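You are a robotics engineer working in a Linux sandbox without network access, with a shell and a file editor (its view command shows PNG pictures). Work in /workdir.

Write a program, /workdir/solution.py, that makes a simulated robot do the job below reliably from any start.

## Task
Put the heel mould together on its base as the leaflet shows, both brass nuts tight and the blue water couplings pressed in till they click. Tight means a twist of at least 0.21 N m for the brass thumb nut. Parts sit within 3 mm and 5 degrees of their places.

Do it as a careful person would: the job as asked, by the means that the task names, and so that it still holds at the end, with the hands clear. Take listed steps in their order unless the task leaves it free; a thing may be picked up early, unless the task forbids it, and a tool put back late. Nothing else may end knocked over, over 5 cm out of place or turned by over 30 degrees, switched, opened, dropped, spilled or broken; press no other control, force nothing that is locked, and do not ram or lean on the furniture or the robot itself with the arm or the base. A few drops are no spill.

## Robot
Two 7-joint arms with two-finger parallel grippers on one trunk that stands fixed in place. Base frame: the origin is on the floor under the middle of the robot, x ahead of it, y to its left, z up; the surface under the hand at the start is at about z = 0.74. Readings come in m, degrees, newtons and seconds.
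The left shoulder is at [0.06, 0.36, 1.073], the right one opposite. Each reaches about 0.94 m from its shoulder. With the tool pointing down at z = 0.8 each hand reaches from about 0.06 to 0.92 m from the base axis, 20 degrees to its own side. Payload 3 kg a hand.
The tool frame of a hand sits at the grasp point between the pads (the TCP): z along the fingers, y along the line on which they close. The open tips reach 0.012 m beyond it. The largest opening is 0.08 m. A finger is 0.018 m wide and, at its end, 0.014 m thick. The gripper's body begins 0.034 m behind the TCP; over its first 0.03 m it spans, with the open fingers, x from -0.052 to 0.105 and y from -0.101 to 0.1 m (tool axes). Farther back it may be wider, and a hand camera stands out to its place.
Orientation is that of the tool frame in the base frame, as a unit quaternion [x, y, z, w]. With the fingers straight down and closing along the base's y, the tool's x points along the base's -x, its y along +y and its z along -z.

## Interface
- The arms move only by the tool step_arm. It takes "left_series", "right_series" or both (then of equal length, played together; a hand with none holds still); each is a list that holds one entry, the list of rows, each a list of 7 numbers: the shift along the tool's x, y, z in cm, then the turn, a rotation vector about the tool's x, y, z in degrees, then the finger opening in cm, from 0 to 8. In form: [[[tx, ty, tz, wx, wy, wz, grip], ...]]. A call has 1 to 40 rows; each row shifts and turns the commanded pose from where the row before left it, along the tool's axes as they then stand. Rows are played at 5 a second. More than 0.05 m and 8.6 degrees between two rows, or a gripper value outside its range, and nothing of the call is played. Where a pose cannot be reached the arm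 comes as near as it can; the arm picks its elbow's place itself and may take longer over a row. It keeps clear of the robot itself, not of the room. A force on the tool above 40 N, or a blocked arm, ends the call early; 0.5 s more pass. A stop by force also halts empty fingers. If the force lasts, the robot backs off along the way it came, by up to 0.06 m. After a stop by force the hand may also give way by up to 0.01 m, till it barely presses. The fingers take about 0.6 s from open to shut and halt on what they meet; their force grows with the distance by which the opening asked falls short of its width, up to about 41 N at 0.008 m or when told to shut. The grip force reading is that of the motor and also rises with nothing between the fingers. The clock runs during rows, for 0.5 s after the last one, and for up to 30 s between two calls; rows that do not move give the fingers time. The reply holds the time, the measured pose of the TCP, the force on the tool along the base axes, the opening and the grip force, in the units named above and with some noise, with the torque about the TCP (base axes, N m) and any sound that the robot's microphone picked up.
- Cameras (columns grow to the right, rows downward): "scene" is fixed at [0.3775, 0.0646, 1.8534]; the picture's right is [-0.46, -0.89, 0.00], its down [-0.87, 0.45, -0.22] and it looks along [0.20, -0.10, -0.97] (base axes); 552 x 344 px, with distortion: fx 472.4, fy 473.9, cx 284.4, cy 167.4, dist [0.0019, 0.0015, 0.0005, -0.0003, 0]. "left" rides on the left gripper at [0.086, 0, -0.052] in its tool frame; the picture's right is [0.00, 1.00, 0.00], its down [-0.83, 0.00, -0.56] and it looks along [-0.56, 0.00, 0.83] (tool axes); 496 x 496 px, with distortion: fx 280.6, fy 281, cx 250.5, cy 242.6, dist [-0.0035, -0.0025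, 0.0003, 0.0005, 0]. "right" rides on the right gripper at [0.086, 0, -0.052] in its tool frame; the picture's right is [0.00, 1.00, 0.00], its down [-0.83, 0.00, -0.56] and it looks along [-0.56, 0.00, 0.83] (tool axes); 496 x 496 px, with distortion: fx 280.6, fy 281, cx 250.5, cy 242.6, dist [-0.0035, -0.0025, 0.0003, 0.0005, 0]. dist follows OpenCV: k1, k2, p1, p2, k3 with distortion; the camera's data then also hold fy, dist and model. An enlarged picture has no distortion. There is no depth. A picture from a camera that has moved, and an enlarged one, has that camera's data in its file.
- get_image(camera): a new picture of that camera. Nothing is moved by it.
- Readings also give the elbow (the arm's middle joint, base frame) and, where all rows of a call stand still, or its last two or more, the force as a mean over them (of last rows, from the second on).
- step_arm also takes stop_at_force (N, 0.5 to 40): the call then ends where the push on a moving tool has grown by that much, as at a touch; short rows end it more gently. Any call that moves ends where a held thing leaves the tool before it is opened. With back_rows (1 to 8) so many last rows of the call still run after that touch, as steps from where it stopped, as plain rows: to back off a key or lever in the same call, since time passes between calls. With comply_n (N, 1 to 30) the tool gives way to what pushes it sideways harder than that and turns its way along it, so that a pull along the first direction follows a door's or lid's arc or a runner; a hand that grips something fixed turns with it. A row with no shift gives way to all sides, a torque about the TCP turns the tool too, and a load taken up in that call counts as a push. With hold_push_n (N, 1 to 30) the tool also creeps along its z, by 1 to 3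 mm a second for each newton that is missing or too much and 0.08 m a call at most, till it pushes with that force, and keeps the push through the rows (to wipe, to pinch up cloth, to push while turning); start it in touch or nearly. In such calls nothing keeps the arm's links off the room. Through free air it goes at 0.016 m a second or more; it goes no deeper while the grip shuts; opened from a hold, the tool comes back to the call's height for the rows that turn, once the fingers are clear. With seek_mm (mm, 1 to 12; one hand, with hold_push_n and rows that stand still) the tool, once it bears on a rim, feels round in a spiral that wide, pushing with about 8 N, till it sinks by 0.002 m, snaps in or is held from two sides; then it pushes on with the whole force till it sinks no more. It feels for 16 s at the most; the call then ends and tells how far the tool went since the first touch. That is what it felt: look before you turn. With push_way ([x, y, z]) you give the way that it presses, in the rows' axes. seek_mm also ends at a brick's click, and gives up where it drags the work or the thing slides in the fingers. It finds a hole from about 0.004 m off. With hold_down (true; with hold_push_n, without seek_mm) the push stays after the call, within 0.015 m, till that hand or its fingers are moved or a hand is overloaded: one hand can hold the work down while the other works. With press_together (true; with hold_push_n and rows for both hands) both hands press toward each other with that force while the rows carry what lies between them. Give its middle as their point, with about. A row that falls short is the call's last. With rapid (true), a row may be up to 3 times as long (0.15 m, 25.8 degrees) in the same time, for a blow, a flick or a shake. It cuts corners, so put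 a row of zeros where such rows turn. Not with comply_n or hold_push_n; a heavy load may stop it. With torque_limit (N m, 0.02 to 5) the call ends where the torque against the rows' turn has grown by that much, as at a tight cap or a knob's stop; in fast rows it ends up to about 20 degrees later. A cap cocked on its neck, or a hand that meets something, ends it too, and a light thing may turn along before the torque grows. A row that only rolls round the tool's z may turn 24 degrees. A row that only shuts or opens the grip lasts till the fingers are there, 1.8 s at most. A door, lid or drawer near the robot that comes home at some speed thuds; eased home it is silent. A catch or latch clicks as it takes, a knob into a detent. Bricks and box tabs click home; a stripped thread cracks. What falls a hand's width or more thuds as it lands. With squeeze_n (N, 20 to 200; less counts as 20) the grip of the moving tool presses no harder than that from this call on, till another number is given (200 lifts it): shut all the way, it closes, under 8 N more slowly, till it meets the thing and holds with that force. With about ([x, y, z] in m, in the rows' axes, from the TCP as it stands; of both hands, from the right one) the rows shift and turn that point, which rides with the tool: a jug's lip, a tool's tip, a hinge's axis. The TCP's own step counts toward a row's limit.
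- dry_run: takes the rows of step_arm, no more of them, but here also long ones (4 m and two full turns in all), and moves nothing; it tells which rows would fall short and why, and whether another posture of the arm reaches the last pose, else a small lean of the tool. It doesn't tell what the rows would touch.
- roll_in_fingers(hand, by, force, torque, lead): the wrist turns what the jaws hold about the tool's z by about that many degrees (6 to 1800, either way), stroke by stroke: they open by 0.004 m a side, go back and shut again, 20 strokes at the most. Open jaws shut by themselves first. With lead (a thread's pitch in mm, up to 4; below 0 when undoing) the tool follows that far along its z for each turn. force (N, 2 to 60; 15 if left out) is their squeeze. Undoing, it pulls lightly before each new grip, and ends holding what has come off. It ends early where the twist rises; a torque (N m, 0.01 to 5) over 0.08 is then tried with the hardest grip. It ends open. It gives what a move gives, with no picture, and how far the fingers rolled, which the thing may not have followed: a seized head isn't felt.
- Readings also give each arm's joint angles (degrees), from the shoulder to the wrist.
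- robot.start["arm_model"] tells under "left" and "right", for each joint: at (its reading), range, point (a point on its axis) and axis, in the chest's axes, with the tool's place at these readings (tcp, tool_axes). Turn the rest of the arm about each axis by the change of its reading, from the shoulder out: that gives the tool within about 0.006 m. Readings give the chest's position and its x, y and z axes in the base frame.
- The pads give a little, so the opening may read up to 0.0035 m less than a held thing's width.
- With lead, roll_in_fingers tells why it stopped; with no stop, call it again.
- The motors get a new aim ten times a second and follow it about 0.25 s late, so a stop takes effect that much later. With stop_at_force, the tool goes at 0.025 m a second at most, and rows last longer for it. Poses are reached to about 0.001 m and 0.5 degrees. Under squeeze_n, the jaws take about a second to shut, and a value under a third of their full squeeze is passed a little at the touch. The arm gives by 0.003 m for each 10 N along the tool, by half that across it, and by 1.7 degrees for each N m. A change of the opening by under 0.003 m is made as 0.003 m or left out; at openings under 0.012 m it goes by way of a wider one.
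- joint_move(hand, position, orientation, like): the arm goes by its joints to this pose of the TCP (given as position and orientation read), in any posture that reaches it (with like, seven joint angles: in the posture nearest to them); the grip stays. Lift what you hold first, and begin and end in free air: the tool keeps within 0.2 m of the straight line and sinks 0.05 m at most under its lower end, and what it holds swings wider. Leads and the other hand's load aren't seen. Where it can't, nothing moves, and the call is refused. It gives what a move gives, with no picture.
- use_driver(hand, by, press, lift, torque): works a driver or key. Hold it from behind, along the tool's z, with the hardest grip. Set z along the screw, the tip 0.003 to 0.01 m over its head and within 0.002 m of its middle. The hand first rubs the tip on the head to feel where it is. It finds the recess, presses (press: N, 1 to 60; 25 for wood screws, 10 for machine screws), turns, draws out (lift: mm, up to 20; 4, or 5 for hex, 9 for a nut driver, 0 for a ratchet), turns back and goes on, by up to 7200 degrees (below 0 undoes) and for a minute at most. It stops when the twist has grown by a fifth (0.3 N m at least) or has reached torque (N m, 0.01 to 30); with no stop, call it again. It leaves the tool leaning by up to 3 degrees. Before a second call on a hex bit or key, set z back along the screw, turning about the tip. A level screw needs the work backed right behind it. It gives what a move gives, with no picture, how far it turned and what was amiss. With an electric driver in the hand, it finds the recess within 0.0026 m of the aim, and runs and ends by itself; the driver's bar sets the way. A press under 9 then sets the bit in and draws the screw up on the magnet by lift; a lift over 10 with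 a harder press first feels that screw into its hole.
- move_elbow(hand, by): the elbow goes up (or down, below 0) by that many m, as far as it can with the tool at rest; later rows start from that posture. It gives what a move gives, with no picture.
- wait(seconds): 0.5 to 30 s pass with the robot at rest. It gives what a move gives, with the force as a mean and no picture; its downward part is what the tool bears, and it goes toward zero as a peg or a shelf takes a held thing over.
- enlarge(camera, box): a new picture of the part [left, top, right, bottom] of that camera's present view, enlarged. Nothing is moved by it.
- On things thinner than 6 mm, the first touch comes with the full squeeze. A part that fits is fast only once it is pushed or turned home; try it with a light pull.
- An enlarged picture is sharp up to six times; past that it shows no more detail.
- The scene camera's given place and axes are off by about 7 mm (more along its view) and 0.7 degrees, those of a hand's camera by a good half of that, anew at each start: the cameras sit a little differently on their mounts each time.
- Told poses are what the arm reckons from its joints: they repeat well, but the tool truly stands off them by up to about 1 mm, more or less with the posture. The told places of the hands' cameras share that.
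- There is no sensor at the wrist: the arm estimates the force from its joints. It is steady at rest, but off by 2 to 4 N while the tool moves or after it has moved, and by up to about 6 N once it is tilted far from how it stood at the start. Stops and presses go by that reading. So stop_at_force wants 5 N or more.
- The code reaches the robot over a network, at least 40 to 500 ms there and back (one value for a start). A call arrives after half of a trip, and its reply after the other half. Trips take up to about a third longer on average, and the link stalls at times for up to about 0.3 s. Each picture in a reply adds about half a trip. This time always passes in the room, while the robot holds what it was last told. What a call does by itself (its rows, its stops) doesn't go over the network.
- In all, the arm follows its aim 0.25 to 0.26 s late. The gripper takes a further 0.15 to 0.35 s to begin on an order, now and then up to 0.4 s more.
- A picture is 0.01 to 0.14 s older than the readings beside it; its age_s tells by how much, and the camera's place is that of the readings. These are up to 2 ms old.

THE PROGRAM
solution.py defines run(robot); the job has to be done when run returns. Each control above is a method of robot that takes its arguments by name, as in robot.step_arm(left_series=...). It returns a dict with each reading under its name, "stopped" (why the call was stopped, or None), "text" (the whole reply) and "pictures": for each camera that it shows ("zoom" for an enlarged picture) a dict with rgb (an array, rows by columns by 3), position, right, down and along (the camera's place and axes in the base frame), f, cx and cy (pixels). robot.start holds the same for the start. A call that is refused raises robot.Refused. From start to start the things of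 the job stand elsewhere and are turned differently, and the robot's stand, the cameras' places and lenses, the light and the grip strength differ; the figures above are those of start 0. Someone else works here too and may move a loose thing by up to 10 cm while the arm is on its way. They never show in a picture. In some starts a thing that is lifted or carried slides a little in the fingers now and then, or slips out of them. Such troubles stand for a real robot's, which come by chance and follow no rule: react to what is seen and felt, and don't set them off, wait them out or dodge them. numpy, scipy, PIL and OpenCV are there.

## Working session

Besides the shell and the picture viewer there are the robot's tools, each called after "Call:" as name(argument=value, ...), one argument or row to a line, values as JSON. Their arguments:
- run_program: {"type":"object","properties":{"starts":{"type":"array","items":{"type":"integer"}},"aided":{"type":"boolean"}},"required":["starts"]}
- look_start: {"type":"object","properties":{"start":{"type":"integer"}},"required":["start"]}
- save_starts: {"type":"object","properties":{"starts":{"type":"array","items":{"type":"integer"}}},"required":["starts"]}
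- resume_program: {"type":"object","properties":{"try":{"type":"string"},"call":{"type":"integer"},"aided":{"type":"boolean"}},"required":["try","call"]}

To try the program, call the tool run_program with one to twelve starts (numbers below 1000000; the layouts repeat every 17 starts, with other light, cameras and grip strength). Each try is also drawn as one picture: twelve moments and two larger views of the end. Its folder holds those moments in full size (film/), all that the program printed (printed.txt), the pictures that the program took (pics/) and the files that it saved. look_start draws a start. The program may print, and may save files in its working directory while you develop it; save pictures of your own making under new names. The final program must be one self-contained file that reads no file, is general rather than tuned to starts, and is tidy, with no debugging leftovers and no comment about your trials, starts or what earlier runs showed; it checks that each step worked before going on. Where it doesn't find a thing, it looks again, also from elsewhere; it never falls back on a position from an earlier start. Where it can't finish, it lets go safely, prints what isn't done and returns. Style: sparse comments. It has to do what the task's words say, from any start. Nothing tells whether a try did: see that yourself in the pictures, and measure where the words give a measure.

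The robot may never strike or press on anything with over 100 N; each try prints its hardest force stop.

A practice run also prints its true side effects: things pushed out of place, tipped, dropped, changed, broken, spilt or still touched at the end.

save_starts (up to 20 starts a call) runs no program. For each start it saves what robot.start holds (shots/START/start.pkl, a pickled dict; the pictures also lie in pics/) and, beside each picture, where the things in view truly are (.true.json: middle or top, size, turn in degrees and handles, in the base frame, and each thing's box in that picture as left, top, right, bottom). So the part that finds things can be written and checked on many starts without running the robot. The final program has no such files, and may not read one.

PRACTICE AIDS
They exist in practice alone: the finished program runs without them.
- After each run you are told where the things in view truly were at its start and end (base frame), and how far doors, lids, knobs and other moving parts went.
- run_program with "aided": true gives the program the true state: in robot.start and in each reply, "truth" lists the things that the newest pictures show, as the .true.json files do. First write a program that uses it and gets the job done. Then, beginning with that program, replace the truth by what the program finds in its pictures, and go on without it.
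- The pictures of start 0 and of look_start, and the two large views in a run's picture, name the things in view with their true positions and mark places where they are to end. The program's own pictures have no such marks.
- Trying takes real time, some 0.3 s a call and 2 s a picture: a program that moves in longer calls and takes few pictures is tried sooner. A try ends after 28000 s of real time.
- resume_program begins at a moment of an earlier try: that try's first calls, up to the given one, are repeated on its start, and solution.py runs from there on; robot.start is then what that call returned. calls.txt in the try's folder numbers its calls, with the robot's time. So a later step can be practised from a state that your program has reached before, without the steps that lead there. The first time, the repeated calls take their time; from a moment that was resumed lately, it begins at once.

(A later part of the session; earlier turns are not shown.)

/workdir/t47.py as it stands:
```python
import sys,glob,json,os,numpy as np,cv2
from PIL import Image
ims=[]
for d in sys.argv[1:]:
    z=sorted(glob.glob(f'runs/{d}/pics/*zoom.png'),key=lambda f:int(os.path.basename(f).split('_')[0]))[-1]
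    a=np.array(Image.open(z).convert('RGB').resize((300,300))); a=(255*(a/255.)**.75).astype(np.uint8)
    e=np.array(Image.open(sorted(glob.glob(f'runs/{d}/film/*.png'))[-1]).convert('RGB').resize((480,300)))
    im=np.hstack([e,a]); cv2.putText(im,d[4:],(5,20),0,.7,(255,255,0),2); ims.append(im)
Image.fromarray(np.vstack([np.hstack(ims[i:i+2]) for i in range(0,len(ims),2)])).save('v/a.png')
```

View /workdir/v/a.png

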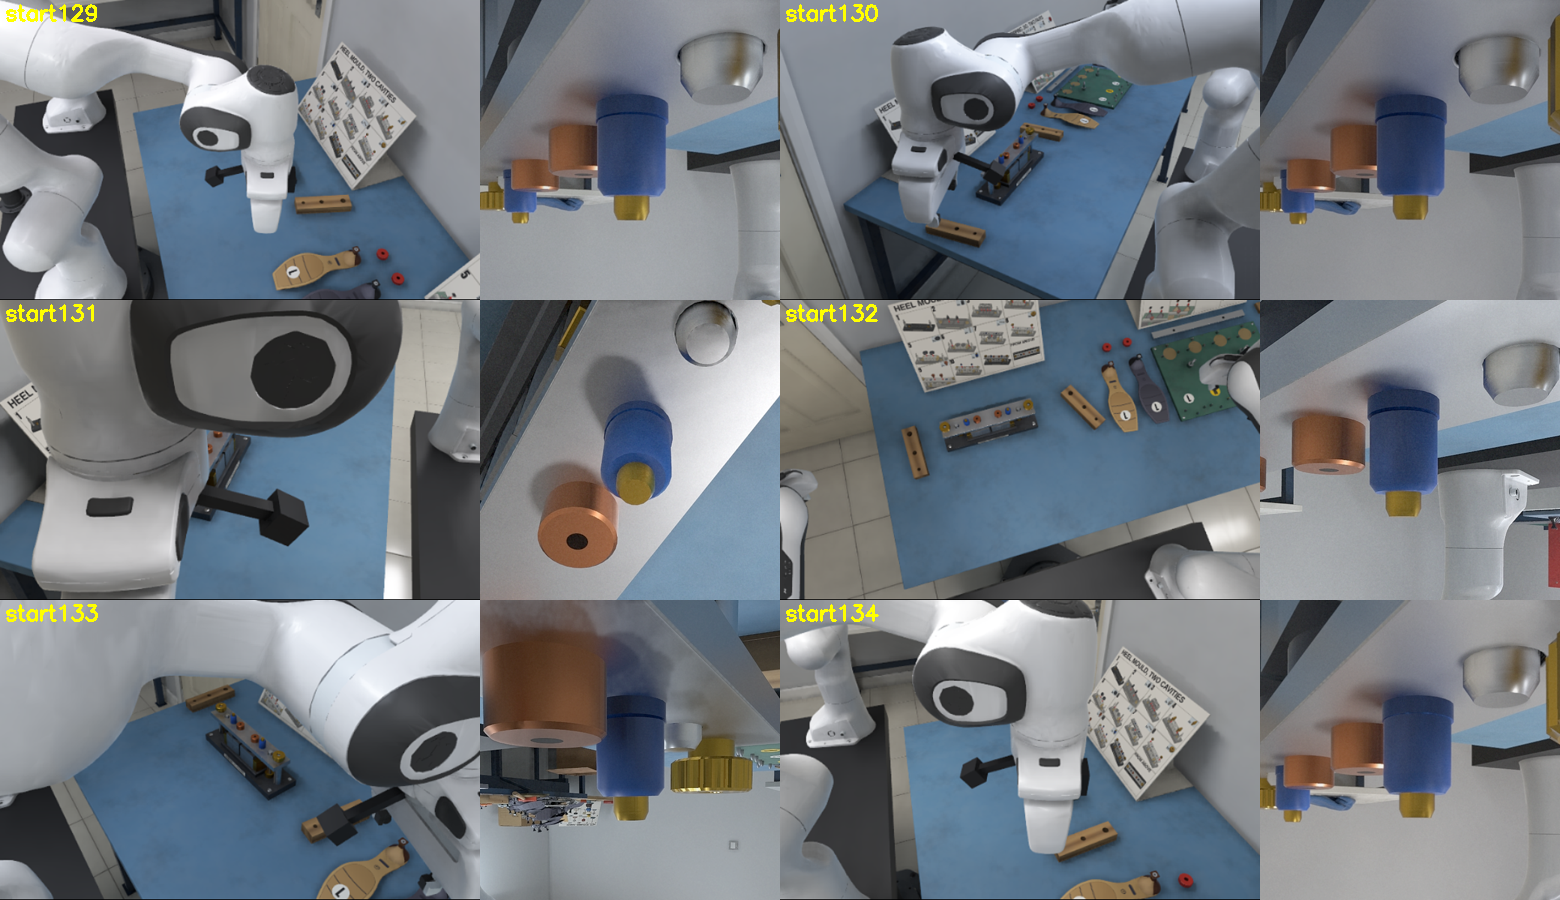

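View /workdir/runs/069_start137/film.png

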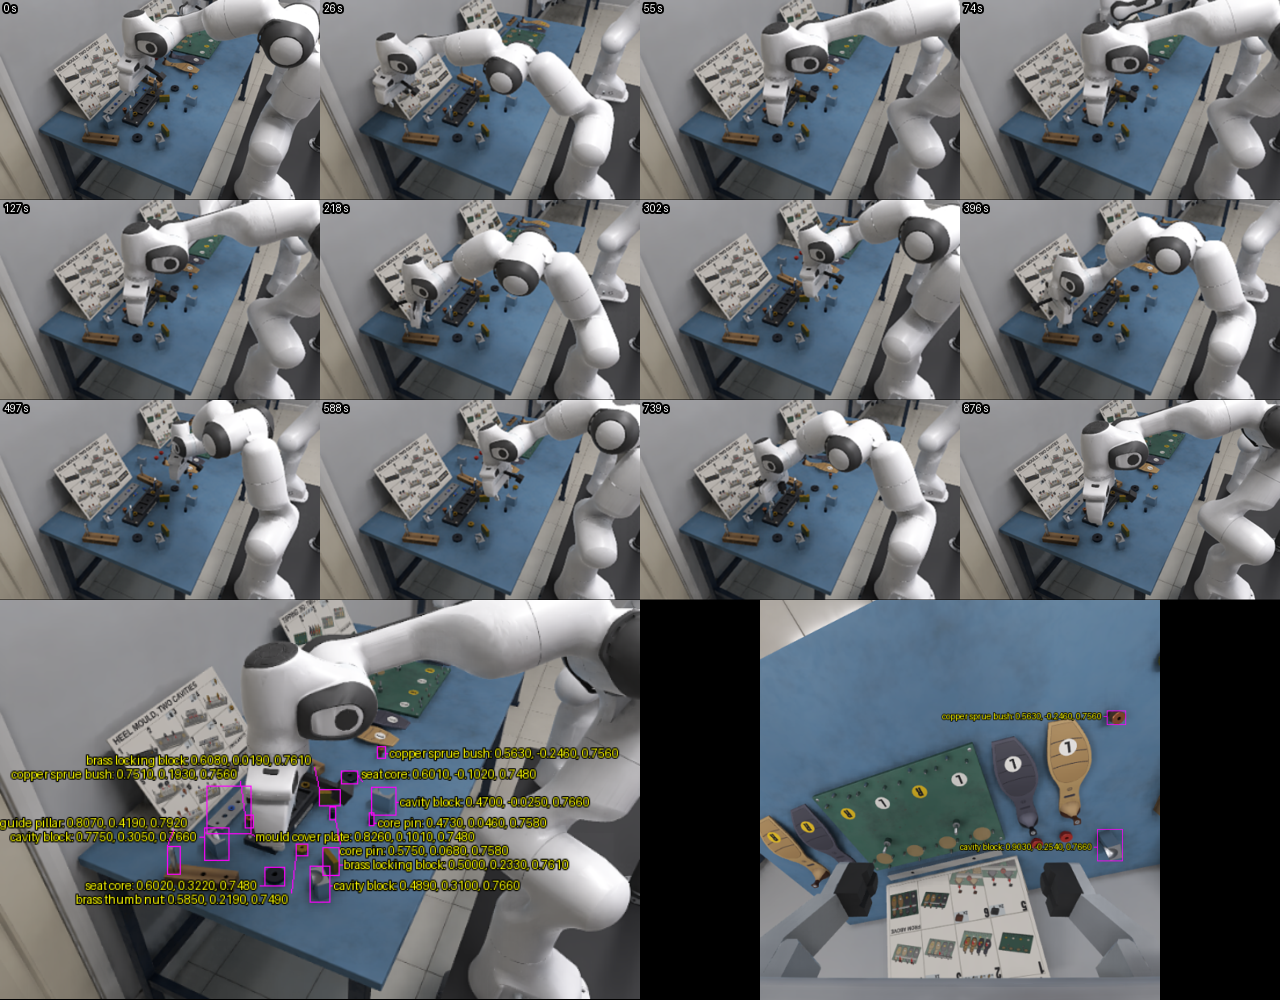

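```bash
cd /workdir && python3 t47.py 069_start135 069_start136 069_start138 069_start138; grep -n "^def \|^class \|    def " solution.py | sed -n 1,260p | awk '{printf "%s; ", $0} END {print ""}' | sed 's/    def //g; s/(self[^)]*):/ /g' | cut -c1-6000; sed -n 2160,2215p solution.py; grep -n -i "plate" solution.py
```

```text
19:def unit(v):; 24:def turn(axis, degrees):; 28:def rotvec(R):; 32:def angle(a, b):; 36:def heading(v):; 40:def level(degrees):; 44:def wrap(degrees):; 48:def grid(*ticks):; 52:def corners(lo, hi):; 56:def circle(r, z, at, n):; 61:def ramp(x, zero, one):; 65:def swing(a, b):; 73:class Pose:; 74:__init__(self, R=None, p=(0, 0, 0)):; 78:__matmul__ ; 81:__call__ ; 84:inv ; 87:local ; 90:shifted ; 93:turned ; 96:twisted ; 100:class Shape:; 103:__init__ ; 109:spread ; 113:edge ; 118:line ; 122:ring(self, r, z, at=(0, 0), arc=(0, 360)):; 126:frame ; 131:posts ; 136:coat ; 142:box ; 151:lathe(self, profile, stuff, at=(0, 0), rings=(), tubes=()):; 168:bore(self, profile, at=(0, 0)):; 173:done(self, rests=(0,), period=0):; 189:inside ; 190:    within(at, r, z, s):; 204:outline ; 215:resting ; 220:copies ; 224:nearest ; 230:apart ; 235:alike ; 247:def make_base():; 262:def make_plate():; 273:def make_cavity():; 285:def make_leaflet():; 321:def hand_pieces(opening):; 336:class Slot:; 341:__init__(self, shape, host, y, z, entry, yaw=0, aside=0, shorts=(0,), tight=0):; 347:def pair(shape, host, y, *sizes, **more):; 363:class Trouble(Exception):; 367:class Mishap(Trouble):; 371:class Halt(Exception):; 375:def attitude(yaw, lean=0.0):; 380:class Arm:; 381:__init__ ; 393:read ; 397:pose ; 400:call ; 409:act ; 415:split ; 421:posture ; 444:limb ; 448:forearm ; 454:between ; 462:rows ; 470:play ; 481:look ; 490:view ; 493:aiming ; 497:go ; 500:can ; 508:stay ; 511:open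 ; 515:press ; 520:width ; 524:home ; 528:swivel ; 534:is_wound ; 537:unwind ; 541:effort ; 549:class Relief:; 553:__init__(self, things=(), clutter=None):; 563:cells ; 566:grown ; 571:gap ; 579:def disc(r):; 583:def shades(rgb):; 589:def colour_cast(rgb):; 596:def materials(rgb, cast):; 613:class View:; 617:__init__ ; 634:cover ; 642:camera ; 645:pixel ; 649:find ; 659:edges ; 671:class Sight:; 674:__init__ ; 677:    exposed(points):; 696:match ; 717:def sights(shape, pose, views, relief, most=400):; 723:def refine(shape, pose, views, relief, doubt, reaches=(2, 1.3, 0.8, 0.5), axes=np.eye(3)):; 738:class Verdict(collections.namedtuple('Verdict', 'edges colours weight')):; 740:good ; 744:firm ; 748:def judge(shape, pose, views, relief, slack=0.45):; 762:def scan(shape, pose, shifts, views, relief, most=48, slack=1.1):; 778:def square(reach, step, heights=(0,)):; 783:def ranked(shape, poses, shifts, views, relief, most=48, slack=1.1):; 789:def settle(shape, pose, views, relief, reach=6, turns=(0,), doubt=FLAT):; 796:def hunt(shape, rests, spot, views, relief, reach, floors=(0,), tilted=False):; 824:class Thing:; 825:__init__ ; 830:middle ; 834:height ; 838:def height_of(shape, pose):; 843:def laid(shape, R):; 852:def lies_flat(shape, pose):; 857:def squared(shape, pose):; 865:def best_fit(fits):; 869:def cell_of(points):; 875:def from_above(views, layers, height):; 888:def tints(views, stuff):; 892:def peaks(image, apart, least, most=30):; 903:def specks(views, stuff):; 911:def slabs(views, stuff, width, length, height, yaws, most):; 925:def plate_by_rings(a, b, views, relief):; 933:def plate_face_down(flat, views, relief):; 944:def calibrate(views, base):; 950:unpack(x):; 955:misses(x):; 981:def silhouette(view, things, grow=2):; 992:def blends_in(thing, views, layers):;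 1001:def best_views(views, point, most):; 1008:class Bench:; 1011:__init__ ; 1017:add ; 1021:all ; 1024:missing ; 1027:loose ; 1030:lose ; 1034:doubt ; 1039:riders ; 1044:by_mould ; 1047:relief ; 1050:solids ; 1053:overlaps ; 1061:find_large ; 1069:find_racks ; 1073:find_plate ; 1087:map_table ; 1094:rim ; 1098:map_clutter ; 1109:plausible ; 1116:identify(self, shape, spot, views, relief, rests, floors=(0,), reach=12, tilted=False):; 1127:examine ; 1143:refit ; 1160:verify ; 1169:review ; 1180:update ; 1187:seating ; 1196:place_of ; 1199:foreseen ; 1207:flattened ; 1214:find_in_socket ; 1228:find ; 1240:find_kind ; 1275:def hand_cloud():; 1292:def fingers(*openings):; 1297:def stacked(poses):; 1301:def floors(points, R, p, relief, margins):; 1313:def crowding(points, R, p, relief, cost):; 1324:def headroom(forearm, relief):; 1328:def reach_cost(arm, R, p, relief):; 1333:def closing_ways(shape, pose):; 1347:def pad_places(shape, attitude_):; 1370:def holds(shape, pose):; 1384:def tippings(shape, R, axis):; 1397:class Planner:; 1398:__init__(self, bench, arms, failed=()):; 1401:grudge ; 1406:grips(self, thing, without=(), suits=None, skews=(0,), room=7 * MM):; 1429:moves ; 1453:into ; 1460:spots ; 1474:free_places ; 1487:resting_places ; 1496:aside ; 1503:aside_snugly ; 1511:tipped ; 1519:unloading ; 1526:by_way_of_table ; 1543:meetings ; 1555:can_take(self, thing, without=()):; 1558:hemmed_in ; 1565:ways_out ; 1581:drags ; 1603:pulls ; 1611:    behind(along):; 1644:class Mover:; 1647:__init__ ; 1652:berth ; 1656:routes(self, arm, start, target, load=None, but=()):; 1677:over ; 1682:intrusion ; 1686:load ; 1689:fly ; 1700:park ; 1709:travel ; 1721:drive ; 1729:check_hold ; 1735:lower(self, arm, end, past=0.0, force=TOUCH, first=()):; 1744:peer ; 1769:close_views ; 1772:confirm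 ; 1793:class Worker(Mover):; 1796:take ; 1822:leave_rim ; 1835:in_hand ; 1861:bring ; 1872:host_shift ; 1883:insert ; 1902:feel_in ; 1920:push ; 1932:tighten ; 1943:hand_over ; 1968:set_down ; 1974:abandon ; 1984:let_go ; 1993:withdraw ; 1998:transfer ; 2018:inspect ; 2036:secure ; 2066:pull ; 2085:class Job:; 2086:__init__ ; 2092:halves ; 2096:find_base ; 2106:sweep ; 2121:comb ; 2126:survey ; 2137:hunch_looks ; 2154:base_looks ; 2173:looks ; 2183:search ; 2200:persist ; 2214:carry ; 2225:drag ; 2232:unload ; 2238:put_aside ; 2246:make_room ; 2265:plate_is_near ; 2268:turn_over ; 2276:fetch_plate ; 2296:empty ; 2301:step ; 2305:fill ; 2337:assemble ; 2342:finish ; 
            for slot in self.empty(self.step()):
                if slot.shape in bench.missing() and abs(slot.local.p[1] - y) < 0.06:
                    bench.find_in_socket(slot.shape, bench.place_of(slot), views, 0.55)
                    yield
            bench.find(views)
            yield
            if views and abs(base.local(lead)[1] - y) < 0.051:
                bench.find_kind(shape, views, 2, [lead[:2]])
                yield
            if views and shape in (PIN, SEAT, PILLAR):
                bench.find_kind(shape, views, 2, base(grid((-0.036, 0, 0.036), y + np.array((-0.034, 0, 0.034)), [0]))[:, :2])
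                yield

    def looks(self, shape, lead, rounds):
        """Looks for a part, first where it was last seen, then all over the table; yields after each."""
        bench, base, followed = self.bench, self.bench.base.pose, []
        for n in range(rounds):
            bench.update(self.sweep(base) if n % 2 else self.comb(base) if n else self.worker.peer(lead, 0.27, 0.32))
            yield
            if n == (0 if bench.by_mould(lead) else 1) and PLATE not in bench.missing():
                yield from self.base_looks(shape, lead)
            yield from self.hunch_looks(4 if n else 1, followed, lead)

    def search(self, shape, needed=True):
        """A part that is not needed yet is sought less long; it may turn up when other things are moved."""
        bench, known = self.bench, list(self.bench.things)
        lead = np.r_[bench.leads[-1][:2], TABLE + 0.02] if bench.leads else bench.base.pose.p
        bench.leads, bench.sought_at, bench.hunches = [], [lead[:2]], []
        for _ in self.looks(shape, lead, 5 if needed else 4 if bench.by_mould(lead) else 2):
            for thing in bench.loose():
                if thing not in known:
                    known.append(thing)
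                    bench.verify(thing, self.worker.close_views(thing.shape, thing.middle))
            if shape not in bench.missing() or bench.riders(bench.base):
                if bench.by_mould(lead) and not bench.missing():
                    bench.review(self.worker.peer(lead, 0.27, 0.32))
                return
        if needed:
            raise Halt(f'the {shape.name} is not to be found')

    def persist(self, done, step, tries):
        """Repeats a step till it is done, whatever goes wrong in it."""
        for _ in range(tries):
            if done():
                return
            if self.arms[0].state['clock'] > PATIENCE:
                raise Halt('it takes too long')
            try:
                self.unload() if self.worker.held else step()
            except Trouble as trouble:
                print('Retrying:', trouble)
        if not done():
            raise Halt('too many tries')

    def carry(self, moves):
        move = moves[0]
242:PLATE_Z = 83.6
256:        s.lathe([(9, 20), (9, PLATE_Z)], GREY, (0, k * STUD_Y), (1,), (0,))
257:        s.lathe([(4, PLATE_Z), (4, 110), (3, 111.6)], GREY, (0, k * STUD_Y), (2,), (0,))
262:def make_plate():
263:    s = Shape('cover plate', 4).box((-26, -143, 0), (26, 143, 12)).frame(26, 143, 12).frame(26, 143, 0)
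298:BASE, PLATE, CAVITY, LEAFLET = make_base(), make_plate(), make_cavity(), make_leaflet()
354:         pair(PILLAR, BASE, BUSH_Y, 6, 26.5), [Slot(PLATE, BASE, 0, PLATE_Z, 28)], pair(NUT, PLATE, STUD_Y, 12, 16, tight=11.5),
355:         pair(SPRUE, PLATE, HOLE_Y, -8.2, 20.2, shorts=(0, 4, 8), tight=16.5), pair(COUPLING, PLATE, PORT_Y, 5, 11, shorts=(0, 4), tight=8)]
820:COUNTS = {RACK: 2, PLATE: 1, PIN: 2, CAVITY: 4, LOCK: 2, SEAT: 2, PILLAR: 2, NUT: 2, SPRUE: 2, COUPLING: 2}
854:    return height_of(shape, pose) < 1.5 and angle(laid(shape, pose.R)[0][2], pose.R[2]) < (1 if shape is PLATE else 2.5)
860:    if abs(axis[2]) > (0.9998 if shape is PLATE else 0.99):
925:def plate_by_rings(a, b, views, relief):
929:    rough = ranked(PLATE, rolled, square(4, 2, range(-6, 7, 2)), near, relief, 150, 1.5)[0][1]
930:    return squared(PLATE, refine(PLATE, refine(PLATE, rough, near, relief, LOOSE, (4, 3)), views, relief, LOOSE))
933:def plate_face_down(flat, views, relief):
934:    """Fits the plate, rings down and perhaps tilted, near a level pose. Its holes repeat, so it is also slid lengthwise."""
935:    near, turns = best_views(views, flat(PLATE.middle), 4), grid(range(-20, 21, 4), (-20, 0, 20))
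936:    poses = [flat @ Pose().turned(turn(X, pitch) @ turn(Y, roll), PLATE.middle) @ FLIP for pitch, roll in turns]
937:    pose = ranked(PLATE, poses, square(12, 3, range(-12, 13, 4)), near, Relief.BARE, 100, 2)[0][1]
939:        pose = refine(PLATE, pose, near, Relief.BARE, LOOSE, reaches)
940:        pose = ranked(PLATE, [pose], grid((-2, 0, 2), range(-40, 41, 2), range(-4, 5, 2)) @ pose.R.T * MM, near, Relief.BARE, 200)[0][1]
941:    return squared(PLATE, refine(PLATE, pose, views, relief, LOOSE))
1062:        """Adds the racks or the plate at those of the poses that the views bear out."""
1073:    def find_plate(self, views):
1075:        if PLATE not in self.missing():
1078:        poses = [settle(PLATE, pose, views, relief, 7, (-2, 0, 2)) for pose in slabs(views, GREY, 52, 286, 12, yaws, 6)]
1079:        turned = [settle(PLATE, (pose @ FLIP).shifted(4 * MM * Z), views, relief) for pose in poses]
1080:        turned += [plate_face_down(pose.shifted((height - 12) * MM * Z), views, relief)
1083:        poses += [plate_by_rings(a, b, views, relief) for a, b in itertools.combinations(rings, 2)
1085:        self.find_large(PLATE, views, poses)
1149:        if shape is not PLATE and (verdict.edges < 0.78 or old.R[2, 2] < 0.9):
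1181:        """A plate that is not accounted for would hide things and be mistaken for others, so it comes first."""
1182:        self.find_plate(views)
1183:        if PLATE not in self.missing():
1231:        self.find_plate(views)
1267:PLATE_LINE = 0.095
1493:            turns = [(rest, rest, 1 - rest[2, 2]) for rest in rests[:1 if thing.shape is PLATE else 2]] + [(R, rests[0], 8)]
1494:        return self.free_places(thing, turns, 12 if thing.shape is PLATE else 5)
1544:        """Ways for the other hand to take the plate from the side of its rings: that hand, the giver's pose, the grip on the plate."""
1566:        """Shifts that give a part more room, the best of each direction and length, with that gain. The plate is also
1573:        if thing.shape is PLATE:
1603:    def pulls(self, plate):
1604:        """Ways to draw the plate toward the base, with fingers behind its edge or behind one of its rings."""
1606:        pose = base.inv() @ PLATE.nearest(plate.pose, base)
1607:        around, including = self.bench.relief(plate), self.bench.relief()
1612:            return pose((0, along, 0))[0] - PLATE_LINE
1616:            x = PLATE_LINE + catch - (tips @ R[0])[tips @ R[2] + height < high].min()
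1779:        if shape is not PLATE and (not sure or views[0].find(pose(shape.skin[:100]))[2].mean() < 0.7):
1944:        """Passes the plate to the other hand, which comes from its far side and so holds it turned over."""
1953:        plate = giver.pose @ self.held
1954:        if not self.fly(taker, plate @ grip @ BACK):
1956:        view = taker.look(plate(PLATE.middle), 0.3)
1957:        grasp = refine(PLATE, plate, [view], Relief.BARE, (2, 2, 2, 0.5, 0.5, 0.5), (4, 3, 2, 1)) @ grip
1963:            move.thing.pose = PLATE.resting(move.goal.settled.R @ FLIP.R, move.goal.settled(PLATE.middle), TABLE)
2077:        self.drive(arm, pull.start.shifted(way * Z), pull.end, pull.end, step=4 * MM if thing.shape is PLATE else 2 * MM, stop_at_force=25)
2078:        clear = arm.pose.shifted(-2 * MM * unit(way) * (thing.shape is PLATE))
2179:            if n == (0 if bench.by_mould(lead) else 1) and PLATE not in bench.missing():
2253:        for neighbour in near if thing.shape is PLATE and depth < 2 else ():
2265:    def plate_is_near(self):
2266:        return any(self.bench.base.pose.local(p.middle)[0] < 0 and lies_flat(PLATE, p.pose) for p in self.bench.all(PLATE))
2268:    def turn_over(self, plate):
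2269:        """Leaves the plate in the other hand, to be put down with its rings up."""
2270:        moves = self.planner.aside(plate)
2271:        if self.bench.riders(plate) or not moves:
2272:            return self.put_aside(plate)
2276:    def fetch_plate(self):
2279:        if not bench.all(PLATE):
2280:            return self.search(PLATE)
2281:        plate = bench.all(PLATE)[0]
2282:        centre = bench.base.pose.local(plate.middle)
2283:        hindering = bench.riders(plate)
2284:        moves = [] if hindering else self.planner.aside(plate)
2289:            if thing is not plate and 0.04 < x < centre[0] and abs(y - centre[1]) < 0.15 + thing.shape.radius:
2293:        pulls = self.planner.pulls(plate)
2294:        self.drag(plate, pulls) if pulls else self.make_room(plate)
2309:        for plate in bench.all(PLATE):
2310:            if plate.pose.R[2, 2] < 0:
2311:                return self.turn_over(plate)
2339:            self.persist(self.plate_is_near, self.fetch_plate, 25)
```

View /workdir/v/a.png

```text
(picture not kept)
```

```bash
cd /workdir; ls; ls src; nproc
```

```text
S17
__pycache__
all.sh
build.sh
cl.py
dev.py
e1.py
e10.py
e11.py
e12.py
e13.py
e14.py
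e15.py
e16.py
e17.py
e2.py
e3.py
e30.py
e4.py
e5.py
e6.py
e7.py
e8.py
e9.py
ed.py
ends.py
final.py
g1.py
k1.py
k2.py
k3.py
k4.py
lg.sh
lib0.py
m1.py
m2.pkl
m2.py
m3.py
m4.py
m5.py
m6.py
meas.py
mk.sh
mont.py
mv.sh
off.py
ortho.py
p1.py
p2.py
p3.py
p4.py
par.sh
pics
res.sh
rot.py
runs
shots
sim.py
sim2.py
sim3.py
sm.sh
solution.py
src
src_v10
src_v11
src_v12
src_v5
src_v6
src_v7
src_v8
src_v9
start0
t1.py
t10.py
t11.py
t12.py
t13.py
t14.py
t2.py
t3.py
t30.py
t31.py
t32.py
t33.py
t34.py
t4.py
t40.py
t41.py
t42.py
t43.py
t44.py
t45.py
t46.py
t47.py
t5.py
t6.py
t7.py
t8.py
t9.py
tmp.pkl
unused.py
v
a_geom.py
a_note.py
b_parts.py
c_arm.py
d_sight.py
e_bench.py
f_plan.py
g_work.py
h_job.py
2
```

```bash
cd /workdir; sed -n 262,272p solution.py; sed -n 579,660p solution.py; sed -n 738,795p solution.py; sed -n 869,931p solution.py; sed -n 1050,1115p solution.py; sed -n 1180,1186p solution.py; sed -n 1228,1239p solution.py; sed -n 2085,2136p solution.py
```

```text
def make_plate():
    s = Shape('cover plate', 4).box((-26, -143, 0), (26, 143, 12)).frame(26, 143, 12).frame(26, 143, 0)
    s.pieces = [corners((-26, y, 0), (26, y + 26, 12)) * MM for y in range(-143, 143, 26)]
    for k in (-1, 1):
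        for y, r in ((HOLE_Y, 5.75), (BUSH_Y, 7.3), (STUD_Y, 4.7)):
            s.ring(r, 12, (0, k * y)).ring(r, 0, (0, k * y)).bore([(r, -1), (r, 13)], (0, k * y))
        s.lathe([(8.8, 12), (8.8, 16)], BLUE, (0, k * PORT_Y), (0, 1)).ring(4.8, 16, (0, k * PORT_Y))
        s.ring(4.05, 0, (0, k * PORT_Y)).bore([(4.05, -1), (4.05, 15), (4.9, 16.3)], (0, k * PORT_Y))
    return s.done(period=180)


def disc(r):
    return (np.hypot(*np.mgrid[-r:r + 1, -r:r + 1]) <= r + 0.3).astype(np.uint8)


def shades(rgb):
    """Brightness, redness and blueness, as logarithms."""
    r, g, b = cv2.split(np.log(rgb.astype(np.float32) + 6))
    return g, r - g, b - g


def colour_cast(rgb):
    """How a camera tints its pictures, judged by the mat."""
    _, warm, cold = shades(rgb)
    mat = (warm < -0.12) & (cold > 0.05)
    return (np.median(warm[mat]) + 0.29, np.median(cold[mat]) - 0.21) if mat.mean() > 0.02 else (0.0, 0.0)


def materials(rgb, cast):
    """For each pixel, how well its colour suits each kind of stuff."""
    g, warm, cold = shades(rgb)
    warm, cold = warm - cast[0], cold - cast[1]
    hue, strength = np.degrees(np.arctan2(-cold, warm)), np.hypot(warm, cold)
    blue = ramp(cold + 0.45 * warm, 0.2, 0.3) * ramp(warm, -0.08, -0.18)
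    mat = ramp(warm, -0.08, -0.15) * ramp(cold, 0.02, 0.08) * (1 - blue)
    grey = ramp(np.abs(warm), 0.16, 0.09) * ramp(np.abs(cold - 0.05), 0.32, 0.2)
    usual = np.median(g[mat > 0.5]) if (mat > 0.5).sum() > 500 else np.log(90)
    dark = np.maximum(grey * ramp(g - usual, 0.35, 0.0), ramp(g - usual, -0.5, -0.8) * ramp(cold, -0.25, -0.1) * (1 - blue))
    mat *= ramp(g - usual, -1.15, -0.85)
    brass = ramp(hue, 56, 64) * ramp(hue, 140, 120) * ramp(strength, 0.12, 0.3)
    copper = ramp(hue, 54, 46) * ramp(hue, -10, 8) * ramp(strength, 0.1, 0.22)
    wood = ramp(hue, 38, 46) * ramp(hue, 72, 64) * ramp(strength, 0.12, 0.22)
    return (np.stack([mat, grey, dark, brass, copper, blue, wood]) * 255).astype(np.uint8)


class View:
    """A picture of a hand camera, with what is needed to match models to it. stuff and hand are maps of half its size."""
    LOG = 8000

    def __init__(self, picture, arm):
        self.arm, rgb = arm, picture['rgb'].astype(np.float32)
        axes = np.transpose([picture['right'], picture['down'], picture['along']])
        self.told = Pose(Rotation.from_matrix(axes).as_matrix(), picture['position'])
        self.f, self.centre = picture['f'], np.array([picture['cx'], picture['cy']])
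        self.size = np.array(rgb.shape[1::-1])
        log = cv2.GaussianBlur(np.log(rgb + 14), (0, 0), 1.0)
        self.log = (log * self.LOG).astype(np.uint16)
        gx, gy = cv2.Sobel(log, cv2.CV_32F, 1, 0) / 8, cv2.Sobel(log, cv2.CV_32F, 0, 1) / 8
        a, b = (gy * gy - gx * gx).sum(2), (-2 * gx * gy).sum(2)
        self.edge_way = (np.round(np.arctan2(b, a) * 128 / np.pi) % 256).astype(np.uint8)
        self.edge_strength = (255 * ramp(np.sqrt(np.hypot(a, b)), 0.02, 0.07)).astype(np.uint8)
        self.stuff = materials(cv2.resize(cv2.GaussianBlur(rgb, (0, 0), 0.6), (self.size + 1) // 2, interpolation=cv2.INTER_AREA), arm.cast)
        self.hand = np.full(self.stuff.shape[1:], 9, np.float32)
        for piece in hand_pieces(arm.width)[:5]:
            self.cover((arm.lens @ arm.mount).local(piece))

    def cover(self, piece):
        """Notes that a convex piece, given in the camera's frame, hides what lies behind it."""
        front = np.maximum(piece, (-9, -9, 0.02))
        pixels = self.centre + self.f * (front[:, None, :2] + corners((-1.5, -1.5), (1.5, 1.5)) * MM) / front[:, None, 2:]
        hull = cv2.convexHull((pixels / 2).reshape(-1, 2).astype(np.int32))
        self.hand = np.minimum(self.hand, cv2.fillConvexPoly(np.full_like(self.hand, 9), hull, float(front[:, 2].mean())))

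    @property
    def camera(self):
        return self.told @ self.arm.mount

    def pixel(self, points, camera=None):
        q = (camera or self.camera).local(points)
        return self.centre + self.f * q[..., :2] / np.maximum(q[..., 2:], 0.01)

    def find(self, points):
        """The points' rows and columns, and which of them are in the picture and not behind the fingers."""
        q = self.camera.local(points).astype(np.float32)
        scale = self.f / np.maximum(q[..., 2], 0.01)
        col, row = ((q[..., i] * scale + (self.centre[i] + 0.5)).astype(np.int32) for i in (0, 1))
        seen = (col > 3) & (row > 3) & (col < self.size[0] - 4) & (row < self.size[1] - 4)
        row, col = row * seen, col * seen
        return row, col, seen & (q[..., 2] < self.hand[row // 2, col // 2])

    @functools.lru_cache(12)
    def edges(self, slack):
        """For eight directions, how strong an edge runs that way within so many pixels."""
class Verdict(collections.namedtuple('Verdict', 'edges colours weight')):
    @property
    def good(self):
        return self.edges > 0.42 and self.colours > 0.55

    @property
    def firm(self):
        return self.edges > (0.48 if self.good else 0.7)


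def judge(shape, pose, views, relief, slack=0.45):
    """The share of the edges and of the colours that the pictures bear out, and the weight of that evidence."""
    edges, colours, seen = [np.zeros(0)], [np.zeros(0)], sights(shape, pose, views, relief)
    for sight in seen:
        _, _, miss, clear = sight.match(pose, 2 * slack * MM)
        edges.append(clear * np.exp(-0.5 * (miss / (slack * MM)) ** 2))
        row, col, ok = sight.view.find(pose(sight.skin))
        colours.append(sight.view.stuff[sight.stuff, row // 2, col // 2][ok] / 255)
    edges, colours = np.concatenate(edges), np.concatenate(colours)
    edge, colour = edges.sum() / (len(edges) + 3), (colours.sum() + 1.5) / (len(colours) + 3)
    length = len(edges) * shape.pitch / max(1, len(seen))
    return Verdict(edge, colour, (edge - 0.3 + 0.6 * (colour - 0.75)) * np.sqrt(length))


def scan(shape, pose, shifts, views, relief, most=48, slack=1.1):
    """A rough score of the pose under each of the shifts."""
    edges, colours = np.zeros((2, 2, len(shifts)))
    centre = pose.shifted(shifts.mean(0))
    for sight in sights(shape, centre, views, relief, most):
        view, points = sight.view, centre(sight.points)
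        way = view.pixel(points + 1e-4 * sight.tangents @ pose.R.T) - view.pixel(points)
        bins = np.round(np.arctan2(way[:, 1], way[:, 0]) * 8 / np.pi).astype(int) % 8
        pixels = int(np.clip(round(slack * MM * view.f / np.linalg.norm(centre(shape.middle) - view.camera.p)), 1, 12))
        for total, points, maps, layer, size in ((edges, sight.points, view.edges(pixels), bins, 1),
                                                 (colours, sight.skin, view.stuff, sight.stuff, 2)):
            row, col, ok = view.find(pose(points) + shifts[:, None])
            total += (maps[layer, row // size, col // size] * ok).sum(1) / 255, ok.sum(1)
    return edges[0] / (edges[1] + most / 4) + 0.6 * (colours[0] + 1) / (colours[1] + 2)


def square(reach, step, heights=(0,)):
    ticks = np.arange(-int(reach / step), int(reach / step) + 1) * step
    return grid(ticks, ticks, heights) * MM


def ranked(shape, poses, shifts, views, relief, most=48, slack=1.1):
    """Each pose under its best shift, with its score; the best first."""
    scores = [scan(shape, pose, shifts, views, relief, most, slack) for pose in poses]
    return sorted(((score.max(), pose.shifted(shifts[score.argmax()])) for score, pose in zip(scores, poses)), key=lambda pair: -pair[0])


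def settle(shape, pose, views, relief, reach=6, turns=(0,), doubt=FLAT):
    """A search about a rough pose, then a fine fit."""
    poses = [pose.turned(turn(Z, degrees), pose(shape.middle)) for degrees in turns]
    best = ranked(shape, poses, square(reach, 1.5 if reach < 10 else 2), views, relief, 48 if shape.radius < 0.06 else 150)
    return refine(shape, best[0][1], views, relief, doubt)


def cell_of(points):
    """Rows and columns in the maps made by from_above."""
    cells = np.clip(np.round((points[..., :2] - Relief.LOW) / CELL).astype(int), 0, np.array(Relief.SIZE) // 2 - 1)
    return cells[..., 0], cells[..., 1]


def from_above(views, layers, height):
    """The mean of the views' layers on a level plane, and how many views show each cell."""
    size = (Relief.SIZE[1] // 2, Relief.SIZE[0] // 2)
    total = np.zeros((*size[::-1], 2), np.float32)
    for view, (layer, valid) in zip(views, layers):
        camera = view.camera
        lens = np.c_[view.f / 2 * np.eye(3)[:, :2], np.r_[(view.centre - 0.5) / 2, 1]]
        H = lens @ np.c_[camera.R[1] * CELL, camera.R[0] * CELL, camera.local(np.r_[Relief.LOW, TABLE + height * MM])]
        both = np.dstack([layer * valid / 255, valid]).astype(np.float32)
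        total += cv2.warpPerspective(both, H, size, flags=cv2.WARP_INVERSE_MAP | cv2.INTER_LINEAR)
    return total[..., 0] / np.maximum(total[..., 1], 0.5), total[..., 1]


def tints(views, stuff):
    return [(view.stuff[stuff], view.hand > 1) for view in views]


def peaks(image, apart, least, most=30):
    """The places (in m) of the highest local maxima of a map made by from_above."""
    rows, cols = np.nonzero((image >= cv2.dilate(image, disc(apart))) & (image > least))
    found = []
    for i in np.argsort(-image[rows, cols]):
        place = Relief.LOW + CELL * np.array([rows[i], cols[i]])
        if len(found) < most and all(np.linalg.norm(place - other) > apart * CELL for other in found):
            found.append(place)
    return found


def specks(views, stuff):
    """Points in space at which several views agree on a small patch of one colour."""
    heights, layers = np.arange(12, 150, 4), tints(views, stuff)
    levels = (from_above(views, layers, height) for height in heights)
    maps = np.array([cv2.GaussianBlur(share * (count > 1.5), (0, 0), 3) for share, count in levels])
    return [np.r_[p, TABLE + heights[maps[(..., *cell_of(p))].argmax()] * MM] for p in peaks(maps.max(0), 12, 0.3, 8)]


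def slabs(views, stuff, width, length, height, yaws, most):
    """Rough poses of oblongs of one colour on the mat."""
    tint, mat = from_above(views, tints(views, stuff), height)[0], from_above(views, tints(views, MAT), height)[0]
    half = int(np.hypot(width, length) / 4 + 12)
    cells = grid(range(-half, half + 1), range(-half, half + 1), [0]) * 2
    best, best_yaw = np.zeros((2, *tint.shape), np.float32)
    for yaw in yaws:
        out = (np.abs(cells @ turn(Z, yaw))[:, :2] - (width / 2, length / 2)).max(1).reshape(2 * half + 1, -1)
        inner, halo = (out < 0) / (out < 0).sum(), ((out > 2) & (out < 16)) / ((out > 2) & (out < 16)).sum()
        score = cv2.filter2D(tint - 0.3 * mat, -1, inner - halo)
        best_yaw[score > best], best = yaw, np.maximum(score, best)
    return [Pose(turn(Z, best_yaw[cell_of(p)]), (*p, TABLE)) for p in peaks(best, 30, 0.4, most)]


def plate_by_rings(a, b, views, relief):
    y, near = unit(a - b), best_views(views, (a + b) / 2, 6)
    x = unit(np.cross(y, Z))
    rolled = [Pose(np.c_[x, y, np.cross(x, y)] @ turn(Y, roll), (a + b) / 2) @ Pose(p=-0.015 * Z) for roll in range(-48, 49, 8)]
    rough = ranked(PLATE, rolled, square(4, 2, range(-6, 7, 2)), near, relief, 150, 1.5)[0][1]
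    return squared(PLATE, refine(PLATE, refine(PLATE, rough, near, relief, LOOSE, (4, 3)), views, relief, LOOSE))

    def solids(self, *but):
        return Relief([thing for thing in self.things if thing not in but])

    def overlaps(self, shape, pose, *but):
        skin = pose(shape.skin[:200] - 1.4 * MM * shape.normals[:200])
        for thing in self.things:
            if thing not in but and np.linalg.norm(thing.middle - skin[0]) < thing.shape.radius + 2 * shape.radius:
                if thing.shape.inside(thing.pose.local(skin)).mean() > 0.04:
                    return True
        return False

    def find_large(self, shape, views, poses):
        """Adds the racks or the plate at those of the poses that the views bear out."""
        relief = self.solids()
        for verdict, pose in sorted(((judge(shape, pose, views, relief, 0.7), pose) for pose in poses), key=lambda f: -f[0].weight):
            free = self.plausible(shape, pose) and not self.overlaps(shape, pose, *self.loose())
            if verdict.good and shape in self.missing() and free:
                self.add(shape, pose)

    def find_racks(self, views):
        poses = slabs(views, WOOD, 44, 164, 26, np.arange(0, 180, 5), 6) if RACK in self.missing() else ()
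        self.find_large(RACK, views, [settle(RACK, pose, views, self.solids(), 7, (-2, 0, 2)) for pose in poses])

    def find_plate(self, views):
        """By its outline if it lies on the mat or face down, by its two blue rings if it lies on other things."""
        if PLATE not in self.missing():
            return
        relief, rings, yaws = self.solids(), specks(views, BLUE), np.arange(0, 180, 2.5)
        poses = [settle(PLATE, pose, views, relief, 7, (-2, 0, 2)) for pose in slabs(views, GREY, 52, 286, 12, yaws, 6)]
        turned = [settle(PLATE, (pose @ FLIP).shifted(4 * MM * Z), views, relief) for pose in poses]
        turned += [plate_face_down(pose.shifted((height - 12) * MM * Z), views, relief)
                   for height in (20, 42, 64, 86) for pose in slabs(views, GREY, 52, 286, height, yaws, 1)]
        poses += [pose for pose in turned if all(np.linalg.norm(np.abs(pose.local(ring)) - PORT_Y * MM * Y) > 0.015 for ring in rings)]
        poses += [plate_by_rings(a, b, views, relief) for a, b in itertools.combinations(rings, 2)
                  if abs(np.linalg.norm(a - b) / MM - 2 * PORT_Y) < 10]
        self.find_large(PLATE, views, poses)

    def map_table(self, views):
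        mat = from_above(views, tints(views, MAT), 0)[0] > 0.7
        _, labels, stats, _ = cv2.connectedComponentsWithStats(cv2.erode(mat.astype(np.uint8), disc(2)))
        rows, cols = np.nonzero(labels == 1 + stats[1:, cv2.CC_STAT_AREA].argmax())
        self.top = cv2.fillConvexPoly(np.zeros_like(self.top), cv2.convexHull(np.c_[cols, rows].astype(np.int32)), 1)

    @property
    def rim(self):
        """A map of how far it is to the table's edge."""
        return cv2.distanceTransform(self.top, cv2.DIST_L2, 5) * CELL

    def map_clutter(self, views):
        """Whatever is not mat and not a known thing is taken to fill all the room that the pictures leave it."""
        layers = [(np.uint8(255) * (view.stuff[MAT] < 100), (view.hand > 1) & ~silhouette(view, self.things, 4)) for view in views]
        clutter, standing = np.zeros(self.top.shape, np.float32), None
        for height in range(5, 80, 10):
            share, count = from_above(views, layers, height)
            filled = cv2.morphologyEx(((share > 0.8) & (count > 0.9) & (self.top > 0)).astype(np.uint8), cv2.MORPH_OPEN, disc(3))
            standing = cv2.dilate(filled, disc(8)) if standing is None else standing
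            clutter[(filled & standing) > 0] = (height + 10) * MM
        self.clutter = cv2.resize(clutter, Relief.SIZE[::-1], interpolation=cv2.INTER_NEAREST)

    def plausible(self, shape, pose):
        middle = pose(shape.middle)
        x, y, _ = self.all(LEAFLET)[0].pose.local(middle)
        return (self.rim[cell_of(middle)] > 8 * MM and height_of(shape, pose) > -2 and (x < 0.003 or abs(y) > 0.205)
                and min(np.linalg.norm(middle - arm.shoulder) for arm in self.arms) < 0.97
                and sum(other is shape and np.linalg.norm(middle - place) < 0.015 for other, place in self.mirages) < 2)

    def update(self, views):
        """A plate that is not accounted for would hide things and be mistaken for others, so it comes first."""
        self.find_plate(views)
        if PLATE not in self.missing():
            self.review(views)
            self.find(views)

    def find(self, views):
        """Adds missing things that the views show: on the mat first, then on top of other things."""
        self.find_racks(views)
        self.find_plate(views)
        for rack, end in itertools.product(self.all(RACK), (-1, 1)):
            place = rack.pose @ Pose(p=(0, end * 0.06, 0.004))
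            if PILLAR in self.missing() and not self.overlaps(PILLAR, place, rack):
                self.find_in_socket(PILLAR, place, views, 0.45)
        for depth, shape in itertools.product((0, 1), MAIN_STUFF):
            if shape in self.missing() and views:
                self.find_kind(shape, views, depth)

class Job:
    def __init__(self, robot):
        state = dict(robot.start)
        self.arms = [Arm(robot, state, side) for side in ('left', 'right')]
        self.bench = Bench(self.arms)
        self.planner, self.worker = Planner(self.bench, self.arms), Worker(self.bench, self.arms)

    def halves(self, arm, pose):
        self.worker.travel(arm, pose)
        return [arm.view(5, 30, 295, 320), arm.view(200, 30, 490, 320)]

    def find_base(self):
        views = []
        for x, y in ((0.5, 0), (0.6, 0.2), (0.55, -0.15), (0.42, 0.1)):
            views += self.halves(self.arms[0], Pose(attitude(0, 8), (x, y, TABLE + 0.4)))
            for pose in slabs(views, DARK, 90, 300, 22, np.arange(-45, 46, 2.5), 3):
                pose = settle(BASE, pose, views[-2:], Relief.BARE, 8, (-2, 0, 2), LOOSE)
                if judge(BASE, pose, views[-2:], Relief.BARE, 1).good:
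                    return Pose(turn(Z, heading(pose.R[:, 0])), (*pose.p[:2], TABLE))
        raise Trouble('the base is not to be seen')

    def sweep(self, base, round_base=False):
        """Pictures of the whole table."""
        views = []
        for arm in self.arms:
            k = arm.sign
            for x, y, lean in ((-0.2, 0.1, 14), (-0.18, 0.31, 14), (0, 0.31, 12), (0.15, 0.3, 6), (0.25, 0.3, -2),
                               (0.14, 0.1, 6), (-0.02, 0.1, 14)):
                with contextlib.suppress(Trouble):
                    views += self.halves(arm, arm.aiming(base((x, k * y, 0)), 0.35, attitude(0, lean)))
            for yaw, lean in ((60, 5), (-80, 5), (-170, 15)) if round_base else ():
                with contextlib.suppress(Trouble):
                    self.worker.travel(arm, arm.aiming(base((0, k * 0.04, 0.03)), 0.25, attitude(k * yaw, lean)))
                    views += [arm.look(base((0, k * y, 0.03)), 0.2) for y in (0.09, -0.04)]
        return views

    def comb(self, base):
        """Closer pictures of the table, from several sides."""
        return [view for y in (0.33, 0.11, -0.11, -0.33) for x in (0.2, 0.04, -0.12, -0.28)
                for view in self.worker.peer(base((x, y, 0.02)), 0.25, 0.28)]

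    def survey(self):
        bench, base = self.bench, self.find_base()
        views = self.sweep(base, True)
        bench.map_table(views)
        bench.base = bench.add(BASE, calibrate(views, base))
        bench.add(LEAFLET, settle(LEAFLET, bench.base.pose.shifted(0.193 * X), views, bench.solids(), 30, (-3, 0, 3)))
        bench.find(views)
        bench.map_clutter(views)
        for _ in self.hunch_looks(4, []):
            bench.map_clutter(views)
```

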